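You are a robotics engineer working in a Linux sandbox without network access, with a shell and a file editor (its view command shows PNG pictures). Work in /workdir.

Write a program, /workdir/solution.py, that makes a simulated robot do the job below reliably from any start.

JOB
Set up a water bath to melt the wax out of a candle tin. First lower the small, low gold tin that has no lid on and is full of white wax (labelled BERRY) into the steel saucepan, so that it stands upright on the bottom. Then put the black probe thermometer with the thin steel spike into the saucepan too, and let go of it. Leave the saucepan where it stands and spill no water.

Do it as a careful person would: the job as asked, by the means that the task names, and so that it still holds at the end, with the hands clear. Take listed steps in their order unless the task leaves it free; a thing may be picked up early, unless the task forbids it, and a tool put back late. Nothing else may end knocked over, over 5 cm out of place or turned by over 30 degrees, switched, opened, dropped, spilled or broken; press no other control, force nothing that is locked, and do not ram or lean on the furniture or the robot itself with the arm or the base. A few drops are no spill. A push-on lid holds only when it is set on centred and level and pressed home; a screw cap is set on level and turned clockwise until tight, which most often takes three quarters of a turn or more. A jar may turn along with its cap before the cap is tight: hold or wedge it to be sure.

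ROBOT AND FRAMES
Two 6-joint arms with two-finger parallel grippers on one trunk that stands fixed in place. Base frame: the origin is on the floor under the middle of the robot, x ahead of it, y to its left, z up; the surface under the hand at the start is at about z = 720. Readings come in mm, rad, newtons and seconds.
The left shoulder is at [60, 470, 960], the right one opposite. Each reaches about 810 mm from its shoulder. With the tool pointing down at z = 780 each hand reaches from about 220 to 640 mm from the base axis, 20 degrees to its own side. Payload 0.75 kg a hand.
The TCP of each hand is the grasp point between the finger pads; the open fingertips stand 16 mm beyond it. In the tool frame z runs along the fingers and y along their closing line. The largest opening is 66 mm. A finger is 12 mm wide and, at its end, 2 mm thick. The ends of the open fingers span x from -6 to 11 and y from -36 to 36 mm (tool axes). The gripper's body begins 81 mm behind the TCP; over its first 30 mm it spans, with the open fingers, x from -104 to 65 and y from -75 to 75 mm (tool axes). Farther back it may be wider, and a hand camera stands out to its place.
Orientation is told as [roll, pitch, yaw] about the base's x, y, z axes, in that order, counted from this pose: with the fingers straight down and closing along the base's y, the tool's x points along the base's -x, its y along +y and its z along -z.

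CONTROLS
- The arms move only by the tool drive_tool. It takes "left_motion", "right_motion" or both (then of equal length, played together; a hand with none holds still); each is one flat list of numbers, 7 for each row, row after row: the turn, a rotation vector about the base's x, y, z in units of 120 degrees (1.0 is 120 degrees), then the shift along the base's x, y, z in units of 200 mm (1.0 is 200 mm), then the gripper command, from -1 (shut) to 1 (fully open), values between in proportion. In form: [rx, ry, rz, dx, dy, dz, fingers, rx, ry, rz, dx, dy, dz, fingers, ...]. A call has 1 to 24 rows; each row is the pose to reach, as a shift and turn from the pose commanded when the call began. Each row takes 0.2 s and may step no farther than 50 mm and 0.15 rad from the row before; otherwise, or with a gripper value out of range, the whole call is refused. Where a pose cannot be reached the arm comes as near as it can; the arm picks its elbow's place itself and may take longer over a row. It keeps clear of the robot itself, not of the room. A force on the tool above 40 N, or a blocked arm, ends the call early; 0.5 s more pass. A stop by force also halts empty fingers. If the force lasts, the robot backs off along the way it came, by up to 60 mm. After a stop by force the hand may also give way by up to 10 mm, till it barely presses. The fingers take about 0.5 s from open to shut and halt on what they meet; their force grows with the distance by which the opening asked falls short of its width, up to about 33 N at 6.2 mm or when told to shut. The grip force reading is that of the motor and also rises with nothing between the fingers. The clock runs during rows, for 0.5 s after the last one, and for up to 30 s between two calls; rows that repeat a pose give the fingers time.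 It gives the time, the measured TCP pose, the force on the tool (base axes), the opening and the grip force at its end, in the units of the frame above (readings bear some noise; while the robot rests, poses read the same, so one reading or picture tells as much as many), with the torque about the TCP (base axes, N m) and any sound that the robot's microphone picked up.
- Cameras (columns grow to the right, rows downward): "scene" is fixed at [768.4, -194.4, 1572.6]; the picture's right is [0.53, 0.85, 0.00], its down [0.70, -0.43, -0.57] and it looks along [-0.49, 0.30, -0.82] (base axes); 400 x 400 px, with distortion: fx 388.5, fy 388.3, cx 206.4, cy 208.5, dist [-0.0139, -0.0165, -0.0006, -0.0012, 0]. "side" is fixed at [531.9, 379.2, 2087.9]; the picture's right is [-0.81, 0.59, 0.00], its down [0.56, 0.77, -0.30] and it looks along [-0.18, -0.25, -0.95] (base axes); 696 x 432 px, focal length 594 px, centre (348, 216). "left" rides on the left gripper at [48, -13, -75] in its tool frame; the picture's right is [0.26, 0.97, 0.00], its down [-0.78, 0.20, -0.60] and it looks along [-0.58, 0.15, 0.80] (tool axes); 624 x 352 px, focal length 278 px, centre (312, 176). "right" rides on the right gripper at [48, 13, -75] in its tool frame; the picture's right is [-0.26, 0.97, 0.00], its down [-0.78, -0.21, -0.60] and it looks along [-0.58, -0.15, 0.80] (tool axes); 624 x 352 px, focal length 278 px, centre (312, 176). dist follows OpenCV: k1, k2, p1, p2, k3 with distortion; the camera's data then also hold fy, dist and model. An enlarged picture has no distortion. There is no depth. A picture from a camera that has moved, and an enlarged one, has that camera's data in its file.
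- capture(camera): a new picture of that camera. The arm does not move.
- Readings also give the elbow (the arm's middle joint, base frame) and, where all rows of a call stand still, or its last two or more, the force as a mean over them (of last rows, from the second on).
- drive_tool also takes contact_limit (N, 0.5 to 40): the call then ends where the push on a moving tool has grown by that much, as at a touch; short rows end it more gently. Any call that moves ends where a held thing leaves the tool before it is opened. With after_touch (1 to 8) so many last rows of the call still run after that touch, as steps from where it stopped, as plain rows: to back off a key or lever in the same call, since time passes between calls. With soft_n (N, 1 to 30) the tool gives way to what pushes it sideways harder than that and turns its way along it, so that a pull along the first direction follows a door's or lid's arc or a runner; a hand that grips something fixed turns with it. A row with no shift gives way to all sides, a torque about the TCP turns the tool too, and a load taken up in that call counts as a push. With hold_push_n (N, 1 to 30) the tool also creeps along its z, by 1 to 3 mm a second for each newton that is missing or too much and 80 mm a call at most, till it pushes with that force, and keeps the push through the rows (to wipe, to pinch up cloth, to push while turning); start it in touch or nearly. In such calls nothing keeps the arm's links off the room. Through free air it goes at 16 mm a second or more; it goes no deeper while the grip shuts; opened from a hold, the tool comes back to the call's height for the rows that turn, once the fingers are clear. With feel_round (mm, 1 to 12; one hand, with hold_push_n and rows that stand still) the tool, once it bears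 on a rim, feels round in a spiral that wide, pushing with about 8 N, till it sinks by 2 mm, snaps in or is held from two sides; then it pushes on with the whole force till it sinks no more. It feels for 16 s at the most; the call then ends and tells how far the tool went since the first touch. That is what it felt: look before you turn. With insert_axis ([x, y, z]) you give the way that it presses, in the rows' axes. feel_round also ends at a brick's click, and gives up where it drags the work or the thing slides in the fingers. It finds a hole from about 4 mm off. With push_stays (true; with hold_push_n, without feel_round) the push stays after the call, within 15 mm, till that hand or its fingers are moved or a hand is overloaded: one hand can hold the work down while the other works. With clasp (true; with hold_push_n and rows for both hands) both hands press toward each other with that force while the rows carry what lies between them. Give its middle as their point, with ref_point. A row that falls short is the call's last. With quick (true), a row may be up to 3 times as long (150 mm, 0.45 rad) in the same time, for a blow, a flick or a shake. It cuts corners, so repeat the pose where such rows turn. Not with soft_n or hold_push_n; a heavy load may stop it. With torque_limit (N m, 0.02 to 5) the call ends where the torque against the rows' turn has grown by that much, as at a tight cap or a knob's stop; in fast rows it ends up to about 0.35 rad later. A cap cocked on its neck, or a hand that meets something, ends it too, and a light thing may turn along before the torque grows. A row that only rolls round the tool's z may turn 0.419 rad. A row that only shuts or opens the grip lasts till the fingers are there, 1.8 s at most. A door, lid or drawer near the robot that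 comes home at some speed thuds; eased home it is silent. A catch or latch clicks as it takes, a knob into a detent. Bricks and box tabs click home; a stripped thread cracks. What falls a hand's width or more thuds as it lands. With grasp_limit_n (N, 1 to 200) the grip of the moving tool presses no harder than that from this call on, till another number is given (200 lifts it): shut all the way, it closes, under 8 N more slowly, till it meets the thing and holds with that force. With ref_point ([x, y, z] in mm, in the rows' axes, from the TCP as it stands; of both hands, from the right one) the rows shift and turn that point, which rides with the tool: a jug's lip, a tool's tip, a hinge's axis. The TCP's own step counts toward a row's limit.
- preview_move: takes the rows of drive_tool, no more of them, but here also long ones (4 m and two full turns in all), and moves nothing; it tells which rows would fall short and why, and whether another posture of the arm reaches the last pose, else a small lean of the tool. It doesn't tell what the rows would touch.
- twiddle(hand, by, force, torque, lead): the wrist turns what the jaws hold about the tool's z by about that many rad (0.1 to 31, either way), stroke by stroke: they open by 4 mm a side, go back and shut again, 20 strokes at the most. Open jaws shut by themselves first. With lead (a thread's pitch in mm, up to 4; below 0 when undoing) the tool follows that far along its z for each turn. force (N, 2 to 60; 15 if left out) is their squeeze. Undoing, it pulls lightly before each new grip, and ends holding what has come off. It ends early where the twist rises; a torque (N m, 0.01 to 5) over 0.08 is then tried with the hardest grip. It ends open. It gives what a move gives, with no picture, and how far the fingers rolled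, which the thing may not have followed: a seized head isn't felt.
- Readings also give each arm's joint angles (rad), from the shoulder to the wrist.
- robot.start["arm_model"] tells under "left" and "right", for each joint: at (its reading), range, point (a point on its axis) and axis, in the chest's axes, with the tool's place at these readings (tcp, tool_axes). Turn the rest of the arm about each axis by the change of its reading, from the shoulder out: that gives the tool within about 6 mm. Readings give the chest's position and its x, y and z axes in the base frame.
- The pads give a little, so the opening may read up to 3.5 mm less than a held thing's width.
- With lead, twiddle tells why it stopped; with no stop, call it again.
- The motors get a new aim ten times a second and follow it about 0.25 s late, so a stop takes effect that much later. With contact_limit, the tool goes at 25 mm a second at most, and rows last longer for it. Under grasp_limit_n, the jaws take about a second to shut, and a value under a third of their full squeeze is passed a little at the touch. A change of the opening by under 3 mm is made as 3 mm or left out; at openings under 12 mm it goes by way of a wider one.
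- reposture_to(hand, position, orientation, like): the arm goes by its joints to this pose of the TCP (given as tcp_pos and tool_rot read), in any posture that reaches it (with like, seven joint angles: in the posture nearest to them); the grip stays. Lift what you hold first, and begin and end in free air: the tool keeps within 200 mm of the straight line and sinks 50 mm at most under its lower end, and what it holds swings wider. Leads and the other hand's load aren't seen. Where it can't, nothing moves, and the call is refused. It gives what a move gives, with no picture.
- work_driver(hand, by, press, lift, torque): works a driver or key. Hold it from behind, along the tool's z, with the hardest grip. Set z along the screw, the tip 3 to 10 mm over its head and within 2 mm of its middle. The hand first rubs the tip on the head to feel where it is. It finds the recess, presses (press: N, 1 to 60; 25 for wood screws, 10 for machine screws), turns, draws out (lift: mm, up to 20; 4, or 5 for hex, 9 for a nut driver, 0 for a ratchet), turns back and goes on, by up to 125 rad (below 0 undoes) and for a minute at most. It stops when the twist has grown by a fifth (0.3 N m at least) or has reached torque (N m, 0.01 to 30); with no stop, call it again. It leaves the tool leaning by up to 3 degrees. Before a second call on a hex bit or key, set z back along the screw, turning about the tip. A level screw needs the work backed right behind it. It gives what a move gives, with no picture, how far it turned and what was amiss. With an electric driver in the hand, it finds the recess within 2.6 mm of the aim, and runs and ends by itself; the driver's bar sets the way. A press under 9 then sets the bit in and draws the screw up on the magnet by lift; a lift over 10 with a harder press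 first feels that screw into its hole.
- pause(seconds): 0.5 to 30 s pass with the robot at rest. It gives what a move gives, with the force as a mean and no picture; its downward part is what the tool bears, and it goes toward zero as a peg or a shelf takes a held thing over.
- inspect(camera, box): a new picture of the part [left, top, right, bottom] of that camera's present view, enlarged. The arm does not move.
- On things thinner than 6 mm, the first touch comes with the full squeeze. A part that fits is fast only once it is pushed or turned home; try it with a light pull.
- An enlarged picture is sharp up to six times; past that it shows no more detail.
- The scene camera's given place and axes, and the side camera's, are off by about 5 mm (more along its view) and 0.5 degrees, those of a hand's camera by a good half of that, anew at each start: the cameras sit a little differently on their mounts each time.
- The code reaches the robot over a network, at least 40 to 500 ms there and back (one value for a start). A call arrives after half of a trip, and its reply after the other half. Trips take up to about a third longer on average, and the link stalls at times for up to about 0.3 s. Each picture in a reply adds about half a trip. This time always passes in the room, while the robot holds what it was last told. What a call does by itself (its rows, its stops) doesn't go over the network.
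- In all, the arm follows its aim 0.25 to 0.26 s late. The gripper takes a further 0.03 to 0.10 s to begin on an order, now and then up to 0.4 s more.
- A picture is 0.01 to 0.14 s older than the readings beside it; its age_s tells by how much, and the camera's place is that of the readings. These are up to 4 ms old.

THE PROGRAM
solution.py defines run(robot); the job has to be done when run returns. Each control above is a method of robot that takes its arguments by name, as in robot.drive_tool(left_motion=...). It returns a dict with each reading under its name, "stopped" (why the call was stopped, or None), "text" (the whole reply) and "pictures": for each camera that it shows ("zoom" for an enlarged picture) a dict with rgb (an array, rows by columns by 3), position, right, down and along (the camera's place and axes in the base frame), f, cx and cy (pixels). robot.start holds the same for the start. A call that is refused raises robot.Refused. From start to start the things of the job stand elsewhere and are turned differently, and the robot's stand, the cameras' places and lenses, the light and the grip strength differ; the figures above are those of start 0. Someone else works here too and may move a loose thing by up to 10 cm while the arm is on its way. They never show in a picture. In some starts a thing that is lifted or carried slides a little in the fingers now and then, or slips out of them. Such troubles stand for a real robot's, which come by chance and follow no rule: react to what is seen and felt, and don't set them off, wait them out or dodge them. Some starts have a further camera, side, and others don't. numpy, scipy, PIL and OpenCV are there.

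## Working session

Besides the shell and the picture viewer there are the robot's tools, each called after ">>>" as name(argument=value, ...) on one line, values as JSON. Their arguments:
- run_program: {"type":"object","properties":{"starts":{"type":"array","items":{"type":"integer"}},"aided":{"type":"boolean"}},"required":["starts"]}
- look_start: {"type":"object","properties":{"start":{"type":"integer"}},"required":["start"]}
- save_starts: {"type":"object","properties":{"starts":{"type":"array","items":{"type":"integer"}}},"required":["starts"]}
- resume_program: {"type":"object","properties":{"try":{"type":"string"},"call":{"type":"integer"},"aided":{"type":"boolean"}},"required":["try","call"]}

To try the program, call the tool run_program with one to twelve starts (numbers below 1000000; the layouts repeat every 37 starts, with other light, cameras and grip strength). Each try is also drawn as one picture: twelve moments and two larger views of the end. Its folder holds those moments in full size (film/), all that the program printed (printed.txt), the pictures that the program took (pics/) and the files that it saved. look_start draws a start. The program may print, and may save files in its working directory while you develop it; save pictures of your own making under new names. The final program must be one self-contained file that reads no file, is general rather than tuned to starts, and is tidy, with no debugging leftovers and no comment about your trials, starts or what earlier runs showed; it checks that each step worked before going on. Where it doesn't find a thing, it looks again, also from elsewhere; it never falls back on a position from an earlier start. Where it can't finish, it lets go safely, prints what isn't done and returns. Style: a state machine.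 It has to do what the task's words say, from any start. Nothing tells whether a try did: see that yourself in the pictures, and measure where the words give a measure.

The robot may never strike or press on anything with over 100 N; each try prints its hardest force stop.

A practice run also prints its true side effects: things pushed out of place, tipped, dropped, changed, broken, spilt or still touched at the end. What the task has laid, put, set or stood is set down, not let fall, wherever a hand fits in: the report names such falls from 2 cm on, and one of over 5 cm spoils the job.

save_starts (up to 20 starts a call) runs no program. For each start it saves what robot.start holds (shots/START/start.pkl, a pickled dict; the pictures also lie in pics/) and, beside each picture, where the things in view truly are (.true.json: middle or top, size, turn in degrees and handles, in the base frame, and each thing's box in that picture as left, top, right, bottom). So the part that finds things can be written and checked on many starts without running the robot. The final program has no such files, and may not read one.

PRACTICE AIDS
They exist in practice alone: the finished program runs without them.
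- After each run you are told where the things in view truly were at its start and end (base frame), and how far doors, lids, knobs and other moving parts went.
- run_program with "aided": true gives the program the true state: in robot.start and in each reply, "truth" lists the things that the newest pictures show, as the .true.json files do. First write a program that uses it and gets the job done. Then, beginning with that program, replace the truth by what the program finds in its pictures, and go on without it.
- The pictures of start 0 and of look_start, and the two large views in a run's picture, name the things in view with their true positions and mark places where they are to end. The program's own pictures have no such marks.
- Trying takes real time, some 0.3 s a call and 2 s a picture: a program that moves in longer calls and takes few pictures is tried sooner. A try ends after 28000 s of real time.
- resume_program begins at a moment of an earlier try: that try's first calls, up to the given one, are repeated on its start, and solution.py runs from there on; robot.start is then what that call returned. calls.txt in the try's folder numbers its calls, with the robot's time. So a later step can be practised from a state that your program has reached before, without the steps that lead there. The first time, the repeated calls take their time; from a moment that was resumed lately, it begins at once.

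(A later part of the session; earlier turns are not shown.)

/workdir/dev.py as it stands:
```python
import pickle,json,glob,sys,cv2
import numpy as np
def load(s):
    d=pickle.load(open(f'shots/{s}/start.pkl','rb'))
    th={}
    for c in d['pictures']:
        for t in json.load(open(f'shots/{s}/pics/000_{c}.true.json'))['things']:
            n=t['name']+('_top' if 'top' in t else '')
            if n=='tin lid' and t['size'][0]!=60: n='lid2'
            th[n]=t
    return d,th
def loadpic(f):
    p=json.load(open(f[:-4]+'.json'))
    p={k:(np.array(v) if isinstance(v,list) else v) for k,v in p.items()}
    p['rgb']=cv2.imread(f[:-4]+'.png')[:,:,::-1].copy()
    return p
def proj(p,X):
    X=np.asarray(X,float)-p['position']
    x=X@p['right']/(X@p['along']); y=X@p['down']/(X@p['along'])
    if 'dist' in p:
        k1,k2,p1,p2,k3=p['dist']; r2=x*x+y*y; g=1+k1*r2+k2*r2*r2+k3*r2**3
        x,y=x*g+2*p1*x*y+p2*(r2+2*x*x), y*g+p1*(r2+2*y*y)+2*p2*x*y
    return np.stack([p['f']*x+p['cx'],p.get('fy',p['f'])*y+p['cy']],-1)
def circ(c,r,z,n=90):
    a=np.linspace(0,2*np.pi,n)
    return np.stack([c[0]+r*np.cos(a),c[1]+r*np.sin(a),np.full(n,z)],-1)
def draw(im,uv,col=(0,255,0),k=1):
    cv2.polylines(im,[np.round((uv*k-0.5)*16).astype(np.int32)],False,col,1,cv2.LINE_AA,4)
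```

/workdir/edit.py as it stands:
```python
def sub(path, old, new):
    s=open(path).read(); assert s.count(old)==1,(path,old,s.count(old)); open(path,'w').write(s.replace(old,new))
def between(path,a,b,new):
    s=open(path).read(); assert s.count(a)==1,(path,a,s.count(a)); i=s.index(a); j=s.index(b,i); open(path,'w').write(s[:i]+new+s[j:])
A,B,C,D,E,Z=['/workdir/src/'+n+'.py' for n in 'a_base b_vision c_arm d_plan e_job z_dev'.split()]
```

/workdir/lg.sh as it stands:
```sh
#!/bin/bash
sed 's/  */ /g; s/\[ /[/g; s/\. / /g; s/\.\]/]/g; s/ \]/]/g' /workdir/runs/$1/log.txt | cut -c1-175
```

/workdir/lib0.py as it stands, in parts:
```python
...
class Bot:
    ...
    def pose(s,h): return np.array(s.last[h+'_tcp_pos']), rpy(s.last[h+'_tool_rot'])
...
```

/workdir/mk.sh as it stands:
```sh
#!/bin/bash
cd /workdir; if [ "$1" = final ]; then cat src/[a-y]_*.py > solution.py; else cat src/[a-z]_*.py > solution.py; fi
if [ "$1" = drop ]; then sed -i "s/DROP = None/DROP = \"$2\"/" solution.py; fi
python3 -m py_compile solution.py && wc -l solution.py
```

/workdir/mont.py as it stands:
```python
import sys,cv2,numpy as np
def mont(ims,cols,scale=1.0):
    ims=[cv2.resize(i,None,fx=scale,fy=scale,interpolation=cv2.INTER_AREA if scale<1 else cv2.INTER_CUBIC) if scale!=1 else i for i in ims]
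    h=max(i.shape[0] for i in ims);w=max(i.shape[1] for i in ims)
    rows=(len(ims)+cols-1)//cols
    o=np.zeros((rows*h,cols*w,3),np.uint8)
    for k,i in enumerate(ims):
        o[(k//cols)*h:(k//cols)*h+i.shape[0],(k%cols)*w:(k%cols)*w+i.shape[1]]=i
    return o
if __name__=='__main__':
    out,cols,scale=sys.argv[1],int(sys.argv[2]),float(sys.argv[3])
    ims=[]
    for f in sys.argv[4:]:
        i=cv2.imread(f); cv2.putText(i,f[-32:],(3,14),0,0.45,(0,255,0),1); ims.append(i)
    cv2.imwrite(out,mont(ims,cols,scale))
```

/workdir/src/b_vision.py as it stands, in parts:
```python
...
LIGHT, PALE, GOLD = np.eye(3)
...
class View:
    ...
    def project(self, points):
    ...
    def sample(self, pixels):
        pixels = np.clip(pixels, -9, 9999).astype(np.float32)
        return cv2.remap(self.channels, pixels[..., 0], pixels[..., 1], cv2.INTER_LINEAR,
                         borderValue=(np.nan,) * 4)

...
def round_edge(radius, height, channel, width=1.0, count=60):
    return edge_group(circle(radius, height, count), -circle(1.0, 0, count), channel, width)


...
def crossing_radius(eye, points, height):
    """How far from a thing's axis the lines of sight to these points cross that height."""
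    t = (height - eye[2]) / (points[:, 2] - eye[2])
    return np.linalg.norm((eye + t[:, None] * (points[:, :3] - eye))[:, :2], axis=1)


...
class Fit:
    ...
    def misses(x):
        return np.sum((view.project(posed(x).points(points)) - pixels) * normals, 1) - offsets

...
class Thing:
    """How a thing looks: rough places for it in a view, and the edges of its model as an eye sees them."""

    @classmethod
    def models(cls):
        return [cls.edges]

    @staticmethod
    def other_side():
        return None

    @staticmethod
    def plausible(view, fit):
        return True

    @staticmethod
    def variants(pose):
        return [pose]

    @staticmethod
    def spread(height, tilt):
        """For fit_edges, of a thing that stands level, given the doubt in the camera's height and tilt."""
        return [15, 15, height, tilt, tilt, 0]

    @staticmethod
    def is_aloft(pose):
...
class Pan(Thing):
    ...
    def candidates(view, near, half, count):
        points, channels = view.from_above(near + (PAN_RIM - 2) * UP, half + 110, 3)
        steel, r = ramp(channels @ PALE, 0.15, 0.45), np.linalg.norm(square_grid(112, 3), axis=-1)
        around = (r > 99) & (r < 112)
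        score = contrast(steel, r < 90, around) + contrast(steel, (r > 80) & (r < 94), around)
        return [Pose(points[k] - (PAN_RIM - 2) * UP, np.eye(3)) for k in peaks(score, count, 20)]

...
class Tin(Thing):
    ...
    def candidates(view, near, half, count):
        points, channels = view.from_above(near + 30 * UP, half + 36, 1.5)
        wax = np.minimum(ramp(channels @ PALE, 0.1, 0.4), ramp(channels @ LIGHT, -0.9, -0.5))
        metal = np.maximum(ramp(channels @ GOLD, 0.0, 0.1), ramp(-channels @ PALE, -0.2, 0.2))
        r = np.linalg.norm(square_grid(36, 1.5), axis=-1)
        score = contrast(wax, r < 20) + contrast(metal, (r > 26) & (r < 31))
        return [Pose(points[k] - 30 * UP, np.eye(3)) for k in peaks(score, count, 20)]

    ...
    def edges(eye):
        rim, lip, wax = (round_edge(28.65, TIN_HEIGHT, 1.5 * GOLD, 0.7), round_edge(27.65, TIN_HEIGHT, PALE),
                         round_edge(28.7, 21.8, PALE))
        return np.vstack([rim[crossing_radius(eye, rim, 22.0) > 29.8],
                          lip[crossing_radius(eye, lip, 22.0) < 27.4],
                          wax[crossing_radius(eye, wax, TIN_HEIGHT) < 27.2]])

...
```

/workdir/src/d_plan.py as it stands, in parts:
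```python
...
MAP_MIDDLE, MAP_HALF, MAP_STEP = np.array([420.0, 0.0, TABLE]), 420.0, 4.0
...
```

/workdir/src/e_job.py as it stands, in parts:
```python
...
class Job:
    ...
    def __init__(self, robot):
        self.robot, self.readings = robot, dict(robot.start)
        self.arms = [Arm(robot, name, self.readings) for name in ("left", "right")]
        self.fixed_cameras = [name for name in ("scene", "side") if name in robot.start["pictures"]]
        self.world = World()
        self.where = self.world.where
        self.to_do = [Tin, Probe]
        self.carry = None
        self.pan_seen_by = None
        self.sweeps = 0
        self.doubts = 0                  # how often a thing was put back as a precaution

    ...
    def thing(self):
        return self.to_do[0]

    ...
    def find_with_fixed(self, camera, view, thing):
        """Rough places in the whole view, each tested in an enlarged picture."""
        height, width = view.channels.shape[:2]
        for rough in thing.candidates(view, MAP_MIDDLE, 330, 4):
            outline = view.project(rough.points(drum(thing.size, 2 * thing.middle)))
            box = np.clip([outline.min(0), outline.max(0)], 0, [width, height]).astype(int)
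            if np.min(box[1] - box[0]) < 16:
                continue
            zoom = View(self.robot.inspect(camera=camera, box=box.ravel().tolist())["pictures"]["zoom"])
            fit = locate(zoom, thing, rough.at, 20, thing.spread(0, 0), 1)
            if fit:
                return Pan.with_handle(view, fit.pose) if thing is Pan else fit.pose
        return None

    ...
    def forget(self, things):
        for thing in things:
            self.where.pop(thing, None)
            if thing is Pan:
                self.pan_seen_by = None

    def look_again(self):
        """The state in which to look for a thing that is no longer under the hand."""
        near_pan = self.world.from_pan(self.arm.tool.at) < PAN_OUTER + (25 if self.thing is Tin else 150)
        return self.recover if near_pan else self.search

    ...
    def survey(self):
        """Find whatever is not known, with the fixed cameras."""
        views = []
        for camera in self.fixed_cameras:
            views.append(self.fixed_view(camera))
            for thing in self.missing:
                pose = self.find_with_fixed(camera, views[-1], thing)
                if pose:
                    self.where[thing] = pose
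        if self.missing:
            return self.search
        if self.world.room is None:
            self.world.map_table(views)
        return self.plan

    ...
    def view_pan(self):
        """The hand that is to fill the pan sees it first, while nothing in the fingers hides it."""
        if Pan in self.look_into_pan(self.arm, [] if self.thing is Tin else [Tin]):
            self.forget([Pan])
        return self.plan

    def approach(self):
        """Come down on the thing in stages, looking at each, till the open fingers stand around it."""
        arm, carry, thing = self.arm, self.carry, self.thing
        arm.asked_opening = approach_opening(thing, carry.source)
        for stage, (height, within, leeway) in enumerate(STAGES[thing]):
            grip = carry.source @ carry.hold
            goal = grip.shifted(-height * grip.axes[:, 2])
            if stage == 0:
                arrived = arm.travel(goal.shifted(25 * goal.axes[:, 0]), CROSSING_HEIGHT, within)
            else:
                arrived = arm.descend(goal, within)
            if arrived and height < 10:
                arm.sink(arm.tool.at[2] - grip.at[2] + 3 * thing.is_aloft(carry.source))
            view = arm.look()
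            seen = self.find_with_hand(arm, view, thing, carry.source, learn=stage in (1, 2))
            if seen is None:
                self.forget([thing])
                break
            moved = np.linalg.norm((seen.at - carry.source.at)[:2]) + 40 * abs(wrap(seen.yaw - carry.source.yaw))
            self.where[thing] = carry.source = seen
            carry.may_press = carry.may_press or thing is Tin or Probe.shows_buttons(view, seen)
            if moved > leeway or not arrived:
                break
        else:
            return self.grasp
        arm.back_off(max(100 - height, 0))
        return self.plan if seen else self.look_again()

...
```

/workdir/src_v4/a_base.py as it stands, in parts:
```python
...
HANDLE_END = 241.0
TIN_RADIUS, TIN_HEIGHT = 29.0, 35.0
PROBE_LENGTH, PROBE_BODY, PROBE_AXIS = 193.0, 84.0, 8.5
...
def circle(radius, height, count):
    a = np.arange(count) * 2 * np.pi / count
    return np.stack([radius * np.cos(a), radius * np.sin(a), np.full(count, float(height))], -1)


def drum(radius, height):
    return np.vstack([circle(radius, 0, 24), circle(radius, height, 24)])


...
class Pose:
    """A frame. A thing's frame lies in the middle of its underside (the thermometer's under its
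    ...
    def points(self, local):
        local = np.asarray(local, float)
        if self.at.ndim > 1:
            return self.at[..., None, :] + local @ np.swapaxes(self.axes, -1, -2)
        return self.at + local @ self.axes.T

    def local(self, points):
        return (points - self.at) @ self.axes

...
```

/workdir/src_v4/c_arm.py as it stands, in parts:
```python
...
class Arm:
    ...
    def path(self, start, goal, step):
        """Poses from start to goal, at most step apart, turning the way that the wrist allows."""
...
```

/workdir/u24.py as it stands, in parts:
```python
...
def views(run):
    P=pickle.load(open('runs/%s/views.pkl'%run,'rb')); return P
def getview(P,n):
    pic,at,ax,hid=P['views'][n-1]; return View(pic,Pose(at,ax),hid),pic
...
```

View /workdir/v/m.png

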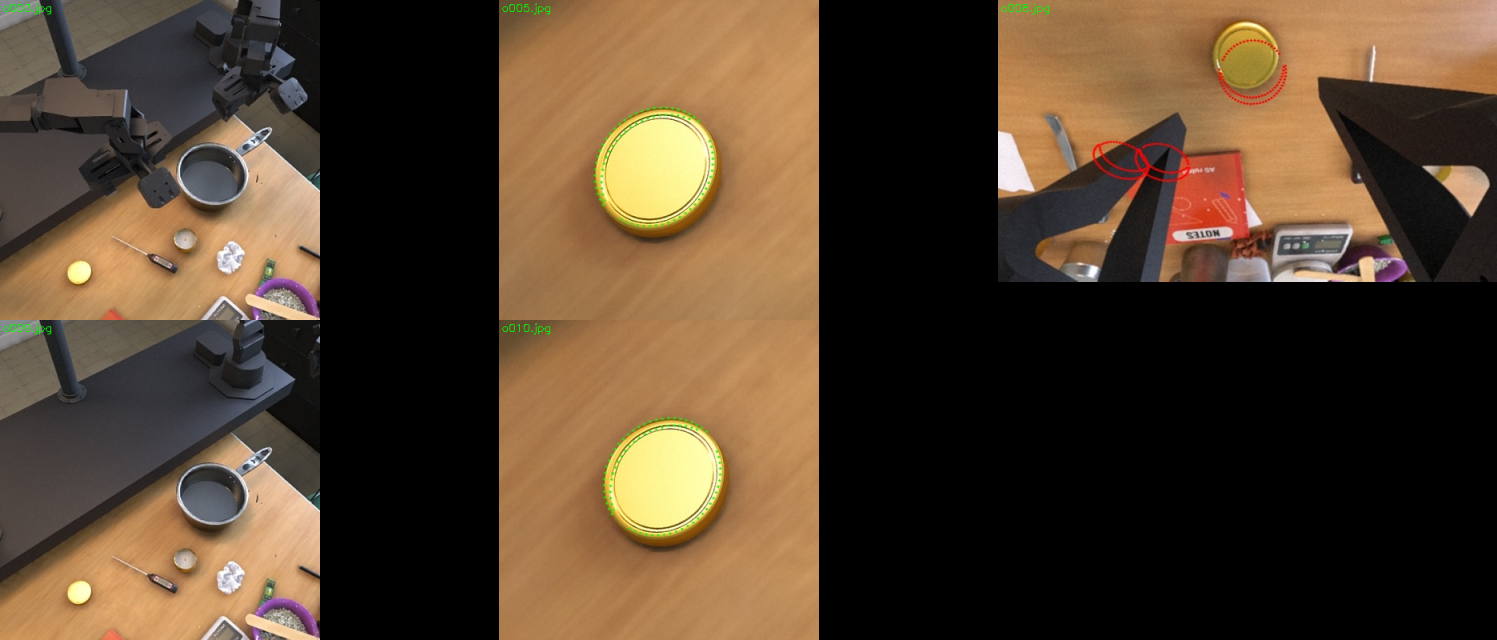

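```bash
cd /workdir && cat devlib.py && cat u24.py && ls shots | tr '\n' ' ' && ls runs | wc -l && nproc
```

```text
import pickle,glob,cv2,numpy as np,time
from dev import load,loadpic
from mont import mont
np.set_printoptions(precision=1,suppress=True,linewidth=170)
src=''.join(open(f).read() for f in sorted(glob.glob('/workdir/src/[a-y]_*.py')))
exec(compile(src,'src','exec'))
def overlay(pic,view,thing,pose,col=(0,255,0),im=None):
    im=np.ascontiguousarray(pic['rgb'][:,:,::-1]).copy() if im is None else im
    m=thing.edges(pose.local(view.camera.at))
    for u in view.project(pose.points(m[:,:3])):
        if np.all(np.abs(u)<5000): cv2.circle(im,tuple(np.round(u*16).astype(int)),12,col,-1,cv2.LINE_AA,4)
    return im
def truepose(th,thing):
    if thing is Pan: t=th['saucepan_top']; return Pose(np.array([*t['top'][:2],720.]),yawed(t['yaw']*DEG))
    if thing is Tin: t=th['candle tin']; return Pose(np.array([*t['centre'][:2],720.]),np.eye(3))
    t=th['probe thermometer']; R=yawed(t['yaw']*DEG); return Pose(np.array([*t['centre'][:2],720.])-R[:,0]*(96.5-PROBE_GRIP),R)
def tdict(L):
    th={}
    for t in L:
        n=t['name']+('_top' if 'top' in t else '')
        th[n]=t
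    return th
from devlib import *
import sys
def views(run):
    P=pickle.load(open('runs/%s/views.pkl'%run,'rb')); return P
def getview(P,n):
    pic,at,ax,hid=P['views'][n-1]; return View(pic,Pose(at,ax),hid),pic
if __name__=='__main__':
    P=views('013_start86'); ims=[]
    for n,name,starts,spread,g,ok in P['calls']:
        if n in (34,44) and len(starts)==1:
            v,pic=getview(P,n); s=Pose(*starts[0])
            for T in (Probe,ProbeFaceDown):
                for e in T.models():
                    for st in Probe.variants(s)[:5]:
                        f=fit_edges(v,e,st,spread,T.reaches); print(n,T.__name__,'%.2f %.2f'%(f.support,f.seen),f.pose.at,f.pose.axes[:2,2]/DEG,T.plausible(v,f))
                    break
            f=fit_edges(v,Probe.edges,s,spread,Probe.reaches)
            ims+= [overlay(pic,v,Probe,s)[:280,170:450],overlay(pic,v,Probe,f.pose)[:280,170:450]]
    cv2.imwrite('v/m1.png',mont(ims[:2],2,2))
0 1 10 11 12 13 14 15 16 17 18 19 2 20 21 22 23 24 25 26 3 4 5 6 7 8 9 78
2
```

```bash
cd /workdir && cat > u27.py <<'EOF'
from u24 import *
import os
def wax(v,pose):
    p=np.vstack([circle(r,21.8,12) for r in (8,14,20)])
    p=p[crossing_radius(pose.local(v.camera.at),p,TIN_HEIGHT)<25]
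    if len(p)==0: return None
    c=v.sample(v.project(pose.points(p))[None])[0]; c=c[np.isfinite(c).all(1)]
    return np.median(c,0) if len(c) else None
np.set_printoptions(precision=2)
rows=[]
for d in sorted(glob.glob('runs/0*_start*')):
    if not os.path.exists(d+'/views.pkl') or d[5:8] not in ('008','009','012','013','015'): continue
    try: P=views(d[5:])
    except Exception as e: print(d,e); continue
    for call in P['calls']:
        n,name,starts,spread,g,ok=call
        if name=='Tin' and ok:
            if d.endswith('015_start95') and n>14: continue
            v,pic=getview(P,n); w=wax(v,Pose(*g))
            if w is not None: rows.append((d[5:],n,pic['rgb'].shape[:2],*w))
pickle.dump(rows,open('wax.pkl','wb'))
W=np.array([r[3:] for r in rows]); print(len(W)); print(np.percentile(W,[0,1,5,50,95,99,100],axis=0))
for k,s in ((2,-1),(1,1)):
    for i in np.argsort(s*W[:,k])[:12]: print(rows[i][:3],W[i])
    print()
EOF
time python3 u27.py
```

```text
1237
[[-0.24  0.14 -0.19]
 [-0.17  0.41 -0.09]
 [-0.07  0.47 -0.05]
 [ 0.17  0.6  -0.04]
 [ 0.4   0.7  -0.  ]
 [ 1.09  0.73  0.01]
 [ 1.24  0.75  0.17]]
('015_start95', 5, (400, 400)) [0.45 0.14 0.17]
('015_start95', 14, (400, 400)) [0.49 0.19 0.16]
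('015_start95', 10, (400, 400)) [0.48 0.19 0.16]
('009_start17', 32, (352, 624)) [0.24 0.65 0.02]
('008_start11', 34, (352, 624)) [0.31 0.69 0.02]
('015_start78', 25, (352, 624)) [0.27 0.64 0.01]
('015_start78', 25, (352, 624)) [0.27 0.64 0.01]
('013_start43', 39, (352, 624)) [0.28 0.63 0.01]
('013_start43', 39, (352, 624)) [0.28 0.63 0.01]
('008_start7', 27, (352, 624)) [0.25 0.66 0.01]
('015_start79', 47, (352, 624)) [0.27 0.63 0.01]
('015_start79', 47, (352, 624)) [0.27 0.63 0.01]

('015_start95', 5, (400, 400)) [0.45 0.14 0.17]
('013_start59', 27, (352, 624)) [ 1.24  0.19 -0.01]
('013_start59', 27, (352, 624)) [ 1.24  0.19 -0.01]
('015_start95', 14, (400, 400)) [0.49 0.19 0.16]
('015_start95', 10, (400, 400)) [0.48 0.19 0.16]
('009_start21', 42, (352, 624)) [ 0.06  0.37 -0.05]
('013_start58', 52, (352, 624)) [ 0.11  0.39 -0.05]
('015_start76', 26, (352, 624)) [ 0.14  0.4  -0.05]
('013_start59', 23, (352, 624)) [ 0.06  0.4  -0.04]
('015_start97', 26, (352, 624)) [ 0.21  0.4  -0.03]
('015_start76', 51, (352, 624)) [ 0.14  0.4  -0.05]
('013_start59', 18, (352, 624)) [ 0.03  0.4  -0.04]

real	0m19.001s
user	0m17.073s
sys	0m1.397s
```

```bash
cd /workdir && cat > e14.py <<'EOF'
from edit import *
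sub(B, """    @staticmethod
    def solids(spare):
        return [drum(TIN_RADIUS + spare, TIN_HEIGHT)]
""", """    @staticmethod
    def plausible(view, fit):
        \"\"\"It shows white wax where a lid would be golden.\"\"\"
        wax = np.vstack([circle(radius, WAX_LEVEL, 12) for radius in (8, 14, 20)])
        golden = view.sample(view.project(fit.pose.points(wax))[None])[0] @ GOLD
        return np.sum(golden > 0.07) <= np.sum(golden < 0.07)

    @staticmethod
    def solids(spare):
        return [drum(TIN_RADIUS + spare, TIN_HEIGHT)]
""")
sub(A, "TIN_RADIUS, TIN_HEIGHT = 29.0, 35.0", "TIN_RADIUS, TIN_HEIGHT, WAX_LEVEL = 29.0, 35.0, 21.8")
sub(B, "round_edge(28.7, 21.8, PALE))", "round_edge(28.7, WAX_LEVEL, PALE))")
sub(B, "rim[crossing_radius(eye, rim, 22.0) > 29.8]", "rim[crossing_radius(eye, rim, WAX_LEVEL) > 29.8]")
sub(B, "lip[crossing_radius(eye, lip, 22.0) < 27.4]", "lip[crossing_radius(eye, lip, WAX_LEVEL) < 27.4]")
sub(E, """        self.sweeps = 0
        self.doubts""", """        self.misses = []                 # things, and places where a hand's camera did not find them
        self.sweeps = 0
        self.doubts""")
sub(E, """        \"\"\"Rough places in the whole view, each tested in an enlarged picture.\"\"\"
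        height, width = view.channels.shape[:2]
        for rough in thing.candidates(view, MAP_MIDDLE, 330, 4):
""", """        \"\"\"Rough places in the whole view, each tested in an enlarged picture.
        One where a hand has missed the thing comes last, and after two misses it is left out.\"\"\"
        def misses_at(pose):
            return sum(what is thing and np.linalg.norm((pose.at - at)[:2]) < 25 for what, at in self.misses)

        height, width = view.channels.shape[:2]
        for rough in sorted(thing.candidates(view, MAP_MIDDLE, 330, 5), key=misses_at):
""")
sub(E, "            if np.min(box[1] - box[0]) < 16:", "            if np.min(box[1] - box[0]) < 16 or misses_at(rough) > 1:")
sub(E, """    def look_again(self):""", """    def note_miss(self, thing):
        self.misses.append((thing, self.where[thing].at))
        self.forget([thing])

    def look_again(self):""")
sub(E, """            self.forget([Pan])
        return self.plan""", """            self.note_miss(Pan)
        return self.plan""")
sub(E, """            if seen is None:
                self.forget([thing])
                break""", """            if seen is None:
                self.note_miss(thing)
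                break""")
sub(E, "        if self.world.room is None:\n", "        if self.world.room is None or self.misses:\n")
EOF
python3 e14.py && ./mk.sh && ./lg.sh 015_start74 | awk '/== approach.*left thermo/{n++} n>=1' | head -120
```

```text
1555 solution.py
== approach t188 left thermometer cost 2.0 src [341.4 -25 723.1] hold [0.4 0 19.2] [0 -14 0] place [415 287.8 797.1] 30 skew [5.4 1.7 0]
 l t192 cmd [-9.8 -495.8 -152.7] [0.1 -8 1.7] got [-12.7 -489.3 -154.3] [-0.6 -14.2 1.1] at [288.1 -18.9 883.4] F [-8 22 -1] op 50.0 
 l t193 cmd [2.9 -6.5 -40.4] [-0.8 0.3 -0.4] got [3.2 -11.2 -34.3] [-1.1 -0.4 -0.6] at [291.3 -30.1 849.1] F [2 -5 6] op 50.0 
 fit o054 therm NO sup 0.12 seen 1.00 [339.3 -29.5 722.6] d [-2.2 -4.5 -0.5] n [0 0] yaw 7
 fit o054 therm NO sup 0.16 seen 0.68 [325 -23.7 720] d [-16.4 1.3 -3.1] n [0 0] yaw 172
 fit o054 therm ok sup 0.82 seen 0.99 [327.6 -13.4 721.6] d [-3.8 -2.5 -1.6] n [0 0] yaw 7
 l t196 cmd [21.1 14.7 -45.3] [0.6 1 6.9] got [21 14.8 -47.8] [0.4 0.9 6.8] at [312.3 -15.3 801.3] F [-1 2 5] op 50.0 
 fit o055 therm ok sup 0.85 seen 0.96 [330.9 -13.9 719.2] d [3.4 -0.5 -2.4] n [-1.9 -0.2] yaw 8
 l t197 cmd [8.6 0.1 -32.4] [0.2 -2.1 0.6] got [7.5 -0.4 -32.4] [-0.1 -1.9 0.5] at [319.8 -15.7 768.9] F [0 -1 5] op 50.0 
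 fit o056 therm ok sup 0.79 seen 0.97 [329.1 -13.8 718.2] d [1 0.4 -0.4] n [0.1 0] yaw 8
 fit o056 therm ok sup 0.79 seen 0.97 [329.1 -13.8 718.2] d [1 0.4 -0.4] n [0.1 0] yaw 8
 fit o056 therm ok sup 0.79 seen 0.96 [329.3 -13.8 718] d [-0.9 -1.5 -0.6] n [-0 -0] yaw 8
 l t199 cmd [7.9 1.7 -23.7] [0.3 -0.1 0.1] got [5.8 7.1 -27.2] [1.1 -0 0.5] at [325.6 -8.6 741.7] F [-10 19 7] op 50.0 
 l t200 cmd [2.9 -5.3 0.5] [-0.8 -0 -0.4] got [3 -4.7 -0.3] [-0.7 -0.3 -0.5] at [328.6 -13.3 741.4] F [-9 18 6] op 50.0 
 l t201 cmd [-0 -0 -3] [0 0 0] got [0.5 -0.6 -2.5] [0 0 0] at [329.1 -13.9 738.9] F [-10 20 6] op 49.7 
 l t202 cmd [-0 -0 -1.5] [0 0 0] got [0.4 -1.2 -0.1] [-0.2 0.1 -0.2] at [329.5 -15.1 738.8] F [-12 23 9] op 49.7 
 l t203 cmd [-0 -0 -1.5] [0 0 0] got [0.1 -0.2 0] [0 0 -0.1] at [329.6 -15.3 738.8] F [-11 21 9] op 49.4 
 l t204 cmd [-0 -0 -1.5] [0 0 0] got [0.1 -0.2 -0.1] [-0 -0 -0] at [329.7 -15.5 738.7] F [-13 24 12] op 49.4 
 l t204 cmd [0 0 2.9] [0 0 0] got [0.1 -0.1 0.2] [0 0 0] at [329.8 -15.6 738.9] F [-12 24 10] op 49.7 
 fit o057 therm ok sup 0.82 seen 0.98 [330.6 -13.7 719] d [1.3 0.1 0.8] n [0 0] yaw 8
== grasp t204 left thermometer cost 2.0 src [330.6 -13.7 719] hold [0.4 0 19.2] [0 -14 0] place [415 287.8 797.1] 30 skew [3.6 2.3 -0]
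 l t206 cmd [0 0 0] [0 0 0] got [0.4 -0.2 0] [-0.1 -0.1 0.4] at [330.2 -15.8 738.9] F [-6 9 8] op 20.0 
 l t207 cmd [0 0 35] [0 0 0] got [-2.4 6.1 8.9] [2.1 0.8 0.2] at [327.8 -9.7 747.8] F [5 -10 -9] op 20.0 
 l t208 cmd [2.4 -6.1 26.1] [-2.1 -0.8 -0] got [2.3 -8.5 28.1] [-2.6 -0.5 -0.6] at [330.1 -18.2 775.9] F [9 -19 -8] op 20.0 
 fit o058 therm ok sup 0.95 seen 0.98 [328.6 -18.6 756] d [-2 -0.3 0] n [2 0.7] yaw 7
 fit o058 therm ok sup 0.95 seen 0.98 [328.8 -18.6 755.8] d [-1.8 -0.3 2.6] n [1.9 0.7] yaw 7
== bring t208 left thermometer cost 2.0 src [330.6 -13.7 719] hold [0.8 0.1 19.9] [-0.3 -15.9 -0.2] place [415 287.8 797.1] 30 skew [3.6 2.3 -0]
 l t210 cmd [0 0 109.1] [0 0 0] got [2.3 -1.5 103.6] [0.9 0.1 0.3] at [332.4 -19.7 879.5] F [-1 2 -9] op 20.0 
 l t213 cmd [93.3 309.1 37] [-9.4 24.6 20.2] got [91.6 302.2 53.5] [-10.4 25.4 23.4] at [424 282.5 933] F [-3 0 -10] op 20.0 
 fit o059 therm ok sup 0.89 seen 0.98 [415.2 276.7 916.4] d [-0.1 -0.1 0.4] n [23.7 15.4] yaw 31
 fit o059 therm ok sup 0.88 seen 0.98 [415.2 276.7 916.1] d [-0 -0 2.9] n [23.5 15.3] yaw 31
 fit o059 sauce ok sup 0.73 seen 0.35 [453.3 318.5 724.5] d [-11.9 -7.5 1.1] n [0.1 0.3] yaw 44
 fit o059 sauce NO sup 0.19 seen 0.50 [310.4 438.5 725.5] d [4.2 -7.5 2.2] n [0.3 3.9] yaw -0
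 fit o059 sauce ok sup 0.71 seen 0.35 [453.2 318.5 724.6] d [-0 1.5 1.2] n [0.2 0.3] yaw -0
== set_down t213 left thermometer cost 2.0 src [330.6 -13.7 719] hold [1 0.1 19.6] [-0.3 -16.1 -0.2] place [404.9 277.1 798.5] 30 skew [3.6 2.3 -0]
 l t216 cmd [-10 -0.1 -107.8] [0.9 -0.1 -1.8] got [-5.2 -0.5 -88.2] [-0.4 -2.2 -1.9] at [418.8 282 844.8] F [2 -1 8] op 20.0 
 l t217 cmd [-4.8 0.4 -19.6] [1.3 2.3 -0] got [-3.2 1.1 -17.9] [0.8 1.6 -0.2] at [415.6 283.1 826.9] F [0 2 13] op 20.0 
 fit o060 therm NO sup 0.43 seen 0.84 [411.2 280.9 806.5] d [4.5 3.2 -3.7] n [13.2 8.2] yaw 30
 fit o060 therm NO sup 0.38 seen 0.98 [409.5 279.4 811.1] d [2.8 1.7 3.7] n [19.1 11.6] yaw 31
 l t218 cmd [0 0 78.1] [0 0 0] got [-9 3.5 56.4] [1 3 0.1] at [406.6 286.6 883.3] F [-1 0 -11] op 20.0 
 l t219 cmd [9 -3.5 21.7] [-1 -3 0.1] got [10.1 -3.3 21.7] [-0.6 -2.6 0.3] at [416.7 283.3 905] F [1 0 -9] op 20.0 
== bring t219 left thermometer cost 2.0 src [330.6 -13.7 719] hold [1 0.1 19.6] [-0.3 -16.1 -0.2] place [404.9 277.1 798.5] 30 skew [3.6 2.3 -0]
 fit o061 therm NO sup 0.42 seen 0.84 [411.4 281.1 884.6] d [3.7 3.2 -3.7] n [14.8 8.7] yaw 31
 fit o061 therm NO sup 0.33 seen 0.83 [408.9 279.7 883.4] d [1.1 1.7 -2.1] n [20 11.7] yaw 31
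 fit o061 sauce ok sup 0.64 seen 0.37 [459.1 322.3 723.5] d [5.6 3.4 -1] n [0.3 0.1] yaw 44
 fit o061 sauce NO sup 0.20 seen 0.44 [309.3 433.8 715.4] d [-3.2 -8.1 -9] n [0.6 6.3] yaw -0
 fit o061 sauce ok sup 0.62 seen 0.36 [459.2 322.3 723.4] d [-0.3 0.4 -1] n [0.2 0.1] yaw -0
== set_down t219 left thermometer cost 2.0 src [330.6 -13.7 719] hold [1 0.1 19.6] [-0.3 -16.1 -0.2] place [410.9 280.6 797.6] 30 skew [3.6 2.3 -0]
 l t222 cmd [3.2 2.6 -80.8] [0.2 0.1 -0] got [9.5 -1.1 -61.9] [-0.6 -2.7 -0.7] at [426.2 282.2 843.1] F [3 -3 7] op 20.0 
 l t223 cmd [-6.3 3.7 -18.9] [0.8 2.9 0.4] got [-4.2 2.5 -14.7] [0.4 1.9 0.5] at [422 284.7 828.4] F [-6 1 10] op 20.0 
 l t223 cmd [-2.1 1.2 -4.2] [0.4 1 0] got [-0.1 0.1 -0.1] [-0.2 0.3 0.3] at [421.9 284.8 828.3] F [-7 1 16] op 20.0 
 fit o062 therm NO sup 0.46 seen 0.84 [417.7 282.6 806.3] d [4.6 3.3 -5.3] n [12.2 8] yaw 31
 fit o062 therm NO sup 0.35 seen 0.98 [416.1 280.8 809.2] d [3 1.5 0.4] n [22 13.7] yaw 30
 l t225 cmd [0 0 76.7] [0 0 0] got [-10.8 4.8 46.7] [1.7 4.4 0.4] at [411.1 289.6 875] F [-1 0 -10] op 20.0 
 l t226 cmd [10.8 -4.8 30] [-1.7 -4.4 -0.1] got [12.6 -4.4 29] [-1.5 -4.2 -0.3] at [423.7 285.2 904] F [-1 2 -10] op 20.0 
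== bring t226 left thermometer cost 2.0 src [330.6 -13.7 719] hold [1 0.1 19.6] [-0.3 -16.1 -0.2] place [410.9 280.6 797.6] 30 skew [3.6 2.3 -0]
 fit o063 therm NO sup 0.36 seen 0.81 [416.8 281.9 889.2] d [2 2.2 1.9] n [18 11.1] yaw 31
 fit o063 therm NO sup 0.32 seen 0.82 [415.1 280.3 879.4] d [0.3 0.6 -5.1] n [21.4 13.2] yaw 30
 fit o063 sauce ok sup 0.65 seen 0.37 [459.8 321.8 723.5] d [0.3 -0.7 0.1] n [-0 0.2] yaw 44
 fit o063 sauce NO sup 0.22 seen 0.42 [317 434 716.4] d [-1.5 -8.4 -7] n [0.5 6.3] yaw -0
 fit o063 sauce ok sup 0.65 seen 0.36 [459.6 321.7 723.4] d [0.2 2.2 -0.1] n [0.1 0.2] yaw -0
== set_down t226 left thermometer cost 2.0 src [330.6 -13.7 719] hold [1 0.1 19.6] [-0.3 -16.1 -0.2] place [411.1 280.1 797.6] 30 skew [3.6 2.3 -0]
 l t228 cmd [-3.5 0.3 -79.7] [0.4 0.5 -0.3] got [2.2 -0.7 -58.2] [-0.6 -2.3 -0.5] at [425.9 284.5 845.8] F [3 0 6] op 20.0 
 l t229 cmd [-5.7 1 -21.5] [1.1 2.9 -0] got [-5.2 1.3 -17.5] [0.9 2.4 0.2] at [420.7 285.8 828.3] F [-12 6 10] op 20.0 
 l t230 cmd [-0.5 -0.3 -4] [0.2 0.5 -0.1] got [0.1 -0.1 -0.2] [0.1 0.1 -0] at [420.8 285.7 828.1] F [-14 8 17] op 20.0 
 fit o064 therm NO sup 0.42 seen 0.84 [416.5 283.7 806.1] d [4.6 3.4 -5.3] n [12.8 7.6] yaw 31
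 fit o064 therm NO sup 0.35 seen 0.98 [414.6 282 811.2] d [2.7 1.7 2.6] n [19.4 11.4] yaw 31
 l t232 cmd [0 0 76.9] [0 0 0] got [-6.5 0.4 48.5] [1 3.3 0.2] at [414.3 286.1 876.6] F [-1 1 -10] op 20.0 
 l t233 cmd [6.5 -0.4 28.4] [-1 -3.3 0] got [7.1 -0.9 29.1] [-0.7 -3 -0.2] at [421.4 285.2 905.7] F [-1 1 -10] op 20.0 
== bring t233 left thermometer cost 2.0 src [330.6 -13.7 719] hold [1 0.1 19.6] [-0.3 -16.1 -0.2] place [411.1 280.1 797.6] 30 skew [3.6 2.3 -0]
== put_back t233 left thermometer cost 2.0 src [330.6 -13.7 719] hold [1 0.1 19.6] [-0.3 -16.1 -0.2] place [411.1 280.1 797.6] 30 skew [3.6 2.3 -0]
 l t235 cmd [-89.8 -298.7 -0.7] [9.4 -26.7 -19.9] got [-86.2 -297.3 11.1] [8.3 -29.3 -22.6] at [335.2 -12.1 916.8] F [-10 22 -3] op 20.0 
 l t237 cmd [-3.6 -1.4 -141.2] [1 1.5 1.1] got [-2.1 -3.1 -134.2] [0.6 1.1 1.1] at [333.1 -15.2 782.6] F [3 -6 5] op 20.0 
 l t238 cmd [-1.5 1.7 -32] [0.4 0.3 0.1] got [-0.1 0.3 -25.3] [-0.2 -0.2 -0.3] at [333 -14.9 757.3] F [3 -4 10] op 20.0 
 l t239 cmd [-1.4 1.4 -6.7] [0.6 0.6 0.3] got [-1.3 2.8 -9.3] [0.7 0.3 0.5] at [331.7 -12.1 748] F [-5 13 10] op 20.0 
 l t240 cmd [-0 -0 -3] [0 0 0] got [-0.2 0.5 -2.6] [0.1 0.1 0.1] at [331.5 -11.6 745.4] F [-2 10 11] op 20.0 
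 l t240 cmd [-0 -0 -3] [0 0 0] got [-0.5 0.7 -3.9] [0.1 0.1 0] at [331 -10.9 741.5] F [-3 10 10] op 20.0 
 l t241 cmd [-0 -0 -3] [0 0 0] got [0.4 -0.2 -1.8] [0 -0 -0.1] at [331.4 -11.1 739.7] F [-7 17 14] op 20.0 
 l t242 cmd [-0 -0 -3] [0 0 0] got [0.2 -0.4 0] [-0 -0 -0] at [331.6 -11.5 739.7] F [-9 19 16] op 20.0 
 l t243 cmd [0 0 4.8] [0 0 0] got [0 -0.3 0.1] [-0 -0 -0] at [331.6 -11.8 739.8] F [-8 19 12] op 20.0 
== release t243 left thermometer cost 2.0 src [330.6 -13.7 719] hold [1 0.1 19.6] [-0.3 -16.1 -0.2] place [330.6 -13.7 719] 8 skew [3.6 2.3 -0]
 l t244 cmd [0 0 0] [0 0 0] got [-0.3 0.3 -1.5] [-0 0.2 0.2] at [331.3 -11.5 738.3] F [-6 15 10] op 28.6 
 l t246 cmd [-19.2 -2.7 67.3] [0.1 0.1 -0] got [-21.5 2.1 39.8] [1.9 1.1 0.2] at [309.8 -9.4 778.1] F [10 -22 -9] op 28.9 
 l t247 cmd [2.3 -4.8 27.5] [-1.9 -1.1 -0.1] got [1.3 -3.2 26.5] [-1.3 -0.7 0.1] at [311.1 -12.6 804.6] F [5 -11 -8] op 28.9 
 fit o065 therm ok sup 0.86 seen 0.94 [327.9 -7.3 717.1] d [-2.7 4.6 -3] n [0 0] yaw 6
== plan t247 left thermometer cost 2.0 src [330.6 -13.7 719] hold [1 0.1 19.6] [-0.3 -16.1 -0.2] place [330.6 -13.7 719] 8 skew [3.6 2.3 -0]
== approach t247 left thermometer cost 1.9 src [327.9 -7.3 717.1] hold [1.7 0 19.1] [0 -7 0] place [409.4 283.8 797.3] 30 skew [3.6 2.3 -0]
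 l t248 cmd [0 0 80.4] [0 0 0] got [0.7 -2.8 76.8] [0.6 -0.1 -0.3] at [311.8 -15.4 881.4] F [0 2 -9] op 50.0 
 l t249 cmd [-20.3 4.5 3.6] [-2.4 8.7 -2.8] got [-21.6 0 8] [-3 8.3 -2] at [290.2 -15.4 889.4] F [10 -26 0] op 50.0 
 l t250 cmd [1.3 4.5 -47] [0.6 0.4 -0.4] got [-0.7 5 -27.2] [-1.1 -0.1 -0.4] at [289.5 -10.4 862.2] F [4 -10 4] op 50.0 
 l t251 cmd [2 -0.5 -19.8] [1.7 0.5 -0] got [1.2 2.5 -19.4] [1.7 0.6 0.1] at [290.7 -7.9 842.8] F [-10 21 1] op 50.0 
 fit o066 therm ok sup 0.86 seen 1.00 [326.8 -8.8 720.5] d [-1 -1.4 3.4] n [0 0] yaw 6
 l t253 cmd [30 -1.5 -38.7] [-0 -0.3 0.1] got [30.9 -0.5 -37.9] [0.4 0.2 0] at [321.6 -8.4 804.9] F [-10 20 4] op 50.0 
 fit o067 therm ok sup 0.88 seen 0.95 [328.7 -9.9 720.3] d [1.8 -1.2 -0.2] n [-0.3 -0] yaw 6
 l t255 cmd [4.4 -1.8 -33.8] [-0.3 -0.6 0.1] got [6.4 -5.8 -29.7] [-1.2 -1 -0] at [328 -14.2 775.2] F [2 -6 4] op 50.0 
 l t256 cmd [-2 4 -4.1] [0.9 0.4 0.1] got [-1.7 2.9 -4.2] [0.8 0.4 0.1] at [326.3 -11.3 771] F [1 -6 3] op 50.0 
 fit o068 therm ok sup 0.89 seen 0.96 [329.4 -10.1 720.7] d [1.2 -0.1 0.4] n [0.3 0] yaw 6
 l t257 cmd [4.1 1.3 -23.3] [0.1 0.3 0.3] got [1.2 6 -25.7] [1.2 0.7 0.4] at [327.5 -5.3 745.3] F [-11 19 6] op 50.0 
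 l t258 cmd [3.2 -4.7 0.3] [-1.1 -0.4 0] got [3.1 -5.4 -1.1] [-1 -0.6 -0] at [330.6 -10.7 744.2] F [-12 19 6] op 50.0 
 l t258 cmd [-0 -0 -3] [0 0 0] got [0.5 -0.3 -2.4] [-0.1 -0 -0] at [331.1 -11 741.8] F [-10 18 6] op 50.0 
 l t259 cmd [-0 -0 -2] [0 0 0] got [1.1 -0.9 -0.6] [-0.3 -0.1 0.1] at [332.2 -11.9 741.2] F [-6 11 6] op 50.0 
 l t260 cmd [-0 -0 -1.5] [0 0 0] got [0 0.2 -1.3] [0 0 0] at [332.2 -11.7 739.9] F [-5 10 6] op 50.0 
 fit o069 therm ok sup 0.90 seen 0.97 [330.8 -10 721.4] d [1.1 0.1 0.7] n [0 0] yaw 6
== grasp t260 left thermometer cost 1.9 src [330.8 -10 721.4] hold [1.7 0 19.1] [0 -7 0] place [409.4 283.8 797.3] 30 skew [3.6 2.3 -0]
 l t262 cmd [0 0 0] [0 0 0] got [0.1 -1.2 -0.3] [-0.3 0.2 -0.1] at [332.3 -12.9 739.6] F [-3 6 7] op 20.0 
 l t263 cmd [0 0 35] [0 0 0] got [-3.1 8.2 7.4] [2.3 1.2 0.3] at [329.2 -4.7 747] F [1 -2 -9] op 20.0 
 l t264 cmd [3.1 -8.2 27.6] [-2.3 -1.2 -0.1] got [4.9 -7 26.3] [-2.1 -1.2 -0.2] at [334.1 -11.7 773.3] F [1 0 -9] op 20.0 
 fit o070 therm ok sup 0.96 seen 0.98 [332.1 -11.6 755.8] d [-0.8 0.2 0.6] n [1 -0.1] yaw 6
 fit o070 therm ok sup 0.96 seen 0.98 [332.2 -11.6 755.6] d [-0.7 0.2 3.2] n [0.9 -0.1] yaw 6
== bring t264 left thermometer cost 1.9 src [330.8 -10 721.4] hold [1.7 -0.3 17.6] [-0.6 -8.1 -0.4] place [409.4 283.8 797.3] 30 skew [3.6 2.3 -0]
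 l t266 cmd [0 0 111.7] [0 0 0] got [3.4 -5.4 110.3] [-0 -0.1 0.3] at [337.5 -17.1 883.6] F [0 2 -9] op 20.0 
 l t268 cmd [80.7 305.7 30.2] [-9.2 25.9 21.1] got [78.5 299.4 48.3] [-10.4 25.9 23.8] at [416 282.3 931.9] F [0 -1 -6] op 20.0 
 fit o071 therm ok sup 0.91 seen 0.98 [407 276.4 915.9] d [-0.5 -0.7 -1.4] n [23.5 15.6] yaw 30
 fit o071 therm ok sup 0.91 seen 0.98 [407.2 276.5 915.1] d [-0.4 -0.6 0.6] n [23 15.2] yaw 30
 fit o071 sauce ok sup 0.71 seen 0.26 [460.3 320.2 726.4] d [0.6 -1.8 2.9] n [0.9 1.2] yaw 44
 fit o071 sauce NO sup 0.24 seen 0.47 [298.7 443.5 724.7] d [-5 -1.5 1.1] n [0.9 2.9] yaw -0
 fit o071 sauce ok sup 0.73 seen 0.26 [460.3 320.4 726.5] d [-2.4 1.4 3] n [0.9 1.1] yaw -0
== set_down t268 left thermometer cost 1.9 src [330.8 -10 721.4] hold [1.5 0 19.2] [-0.6 -8.9 -0.2] place [411.4 283.8 800.1] 30 skew [3.6 2.3 -0]
 l t271 cmd [4.6 6.8 -105.7] [1.4 0.1 -1.1] got [7.7 6.1 -89] [0.2 -1.5 -1.1] at [423.7 288.4 842.9] F [4 -1 6] op 20.0 
 l t272 cmd [-3.1 0.7 -16.7] [1.2 1.8 -0.1] got [-4.5 3 -18.2] [1.3 2 0.1] at [419.2 291.4 824.7] F [-3 3 3] op 20.0 
```

```bash
cd /workdir/runs/015_start74 && python3 ../../mont.py /workdir/v/m.png 2 1.2 o059.jpg o060.jpg o061.jpg o062.jpg o071.jpg o072.jpg; cd ../..; ./lg.sh 015_start74 | awk '/== set_down t268/{n++} n>=1' | head -40; ./lg.sh 015_start74 | grep "sauce ok"
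```

```text
== set_down t268 left thermometer cost 1.9 src [330.8 -10 721.4] hold [1.5 0 19.2] [-0.6 -8.9 -0.2] place [411.4 283.8 800.1] 30 skew [3.6 2.3 -0]
 l t271 cmd [4.6 6.8 -105.7] [1.4 0.1 -1.1] got [7.7 6.1 -89] [0.2 -1.5 -1.1] at [423.7 288.4 842.9] F [4 -1 6] op 20.0 
 l t272 cmd [-3.1 0.7 -16.7] [1.2 1.8 -0.1] got [-4.5 3 -18.2] [1.3 2 0.1] at [419.2 291.4 824.7] F [-3 3 3] op 20.0 
 l t273 cmd [1 -2.5 0.2] [-0.1 -0.2 -0.1] got [-1.2 -0.9 -2.1] [0.2 0.4 -0] at [418 290.5 822.6] F [-14 6 3] op 20.0 
 l t274 cmd [1.4 -2.1 -0] [-0.3 -0.6 -0] got [1.6 -2.8 0.6] [-0.3 -0.4 -0.1] at [419.6 287.7 823.2] F [-9 4 3] op 20.0 
 fit o072 therm ok sup 0.79 seen 0.98 [410.4 282.2 807.5] d [-0 -0.1 0.3] n [24.3 14] yaw 30
 fit o072 therm ok sup 0.79 seen 0.98 [410.4 282.3 807.2] d [0 -0.1 2.8] n [24.2 13.9] yaw 30
 l t275 cmd [-0 -0 -3] [0 0 0] got [1.1 -0.7 -1.7] [-0.2 -0.3 0] at [420.7 287 821.5] F [-5 3 4] op 20.0 
 l t276 cmd [-0 -0 -3] [0 0 0] got [0.7 -0.1 -3] [-0 -0.1 -0.1] at [421.4 286.9 818.5] F [-4 2 6] op 20.0 
 l t277 cmd [-0 -0 -3] [0 0 0] got [0.1 -0.2 -2.3] [-0.1 0.1 0] at [421.5 286.7 816.2] F [-6 2 5] op 20.0 
 l t278 cmd [-0 -0 -3] [0 0 0] got [1 -0.3 -0.8] [-0.1 -0.4 -0.1] at [422.5 286.4 815.4] F [1 2 10] op 20.0 
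 l t278 cmd [0 0 3.1] [0 0 0] got [0.1 0 0] [-0.1 -0.1 0] at [422.6 286.4 815.4] F [-1 1 6] op 20.0 
== release t278 left thermometer cost 1.9 src [330.8 -10 721.4] hold [1.7 0.2 19] [-0.6 -9.1 0.1] place [411.4 283.8 800.1] 30 skew [3.6 2.3 -0]
 l t280 cmd [0 0 0] [0 0 0] got [-0.4 -0.7 -0.3] [0.2 0.1 0.1] at [422.2 285.7 815.1] F [-3 0 5] op 28.9 
 l t281 cmd [19.8 12.9 65.9] [0 -0.2 0] got [11.9 13.2 46] [0.5 2.4 -0.3] at [434.1 298.9 861.1] F [-2 0 -10] op 28.9 
 l t282 cmd [7.9 -0.3 19.9] [-0.5 -2.4 0.5] got [8.7 -0.1 20.3] [-0.2 -2.1 0.2] at [442.8 298.8 881.4] F [-2 0 -10] op 28.9 
== check_pan t282 left thermometer cost 1.9 src [330.8 -10 721.4] hold [1.7 0.2 19] [-0.6 -9.1 0.1] place [411.4 283.8 800.1] 30 skew [3.6 2.3 -0]
 l t284 cmd [-38.4 -9.6 52] [10.4 -16.6 1.3] got [-31 -10 60] [9.8 -18 -0.5] at [411.8 288.8 941.4] F [16 -7 1] op 65.9 
 l t284 cmd [-7.4 0.4 -8] [0.6 1.1 0.6] got [-6.4 0.7 -5.2] [1 0.7 0.5] at [405.4 289.5 936.2] F [16 -7 -1] op 65.9 
 fit o073 sauce ok sup 0.68 seen 0.72 [456 319.4 721.7] d [-5.6 -2.7 -4.7] n [0.8 1.4] yaw 44
 fit o073 sauce ok sup 0.70 seen 0.72 [456 319.3 721.7] d [0.4 -2.8 -4.7] n [0.8 1.5] yaw -0
 fit o073 candl ok sup 0.89 seen 1.00 [440.3 352.3 727.9] d [0.7 2.1 -1.3] n [-0.1 -1.5] yaw -0
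 fit o073 therm ok sup 0.58 seen 1.00 [412.1 286 797.1] d [1.1 2.6 0.7] n [23.7 14.3] yaw 29
 fit o073 therm ok sup 0.58 seen 1.00 [411.8 285.6 798.4] d [-0.6 0.1 2.5] n [23.7 15] yaw 29
== finish t284 left [] cost 1.9 src [330.8 -10 721.4] hold [1.7 0.2 19] [-0.6 -9.1 0.1] place [411.4 283.8 800.1] 30 skew [5.2 2.2 -0]
 l t288 cmd [-105.4 180.6 93.9] [-0.6 -3.8 -29.6] got [-101.7 177.2 100.2] [-2.9 1.3 -29.4] at [303.7 466.7 1036.4] F [12 0 4] op 65.9 
 fit o004 sauce ok sup 0.49 seen 1.00 [451.9 311.9 720] d [1.9 -0.1 0] n [0 0] yaw 0
 fit o026 sauce ok sup 0.66 seen 0.74 [451.3 303.5 720.2] d [-0.5 -8.4 0.2] n [0.2 6.2] yaw 44
 fit o026 sauce ok sup 0.63 seen 0.74 [451.1 303.4 720.4] d [-0.7 -5.4 0.4] n [0.4 6.3] yaw -0
 fit o043 sauce ok sup 0.85 seen 0.39 [458.6 324.6 719.4] d [6.4 -1.1 -1.5] n [-1.8 2.2] yaw 44
 fit o045 sauce ok sup 0.81 seen 0.78 [462.8 329 722] d [6.8 1.2 2.7] n [0.7 -0.8] yaw 44
 fit o059 sauce ok sup 0.73 seen 0.35 [453.3 318.5 724.5] d [-11.9 -7.5 1.1] n [0.1 0.3] yaw 44
 fit o059 sauce ok sup 0.71 seen 0.35 [453.2 318.5 724.6] d [-0 1.5 1.2] n [0.2 0.3] yaw -0
 fit o061 sauce ok sup 0.64 seen 0.37 [459.1 322.3 723.5] d [5.6 3.4 -1] n [0.3 0.1] yaw 44
 fit o061 sauce ok sup 0.62 seen 0.36 [459.2 322.3 723.4] d [-0.3 0.4 -1] n [0.2 0.1] yaw -0
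 fit o063 sauce ok sup 0.65 seen 0.37 [459.8 321.8 723.5] d [0.3 -0.7 0.1] n [-0 0.2] yaw 44
 fit o063 sauce ok sup 0.65 seen 0.36 [459.6 321.7 723.4] d [0.2 2.2 -0.1] n [0.1 0.2] yaw -0
 fit o071 sauce ok sup 0.71 seen 0.26 [460.3 320.2 726.4] d [0.6 -1.8 2.9] n [0.9 1.2] yaw 44
 fit o071 sauce ok sup 0.73 seen 0.26 [460.3 320.4 726.5] d [-2.4 1.4 3] n [0.9 1.1] yaw -0
 fit o073 sauce ok sup 0.68 seen 0.72 [456 319.4 721.7] d [-5.6 -2.7 -4.7] n [0.8 1.4] yaw 44
 fit o073 sauce ok sup 0.70 seen 0.72 [456 319.3 721.7] d [0.4 -2.8 -4.7] n [0.8 1.5] yaw -0
```

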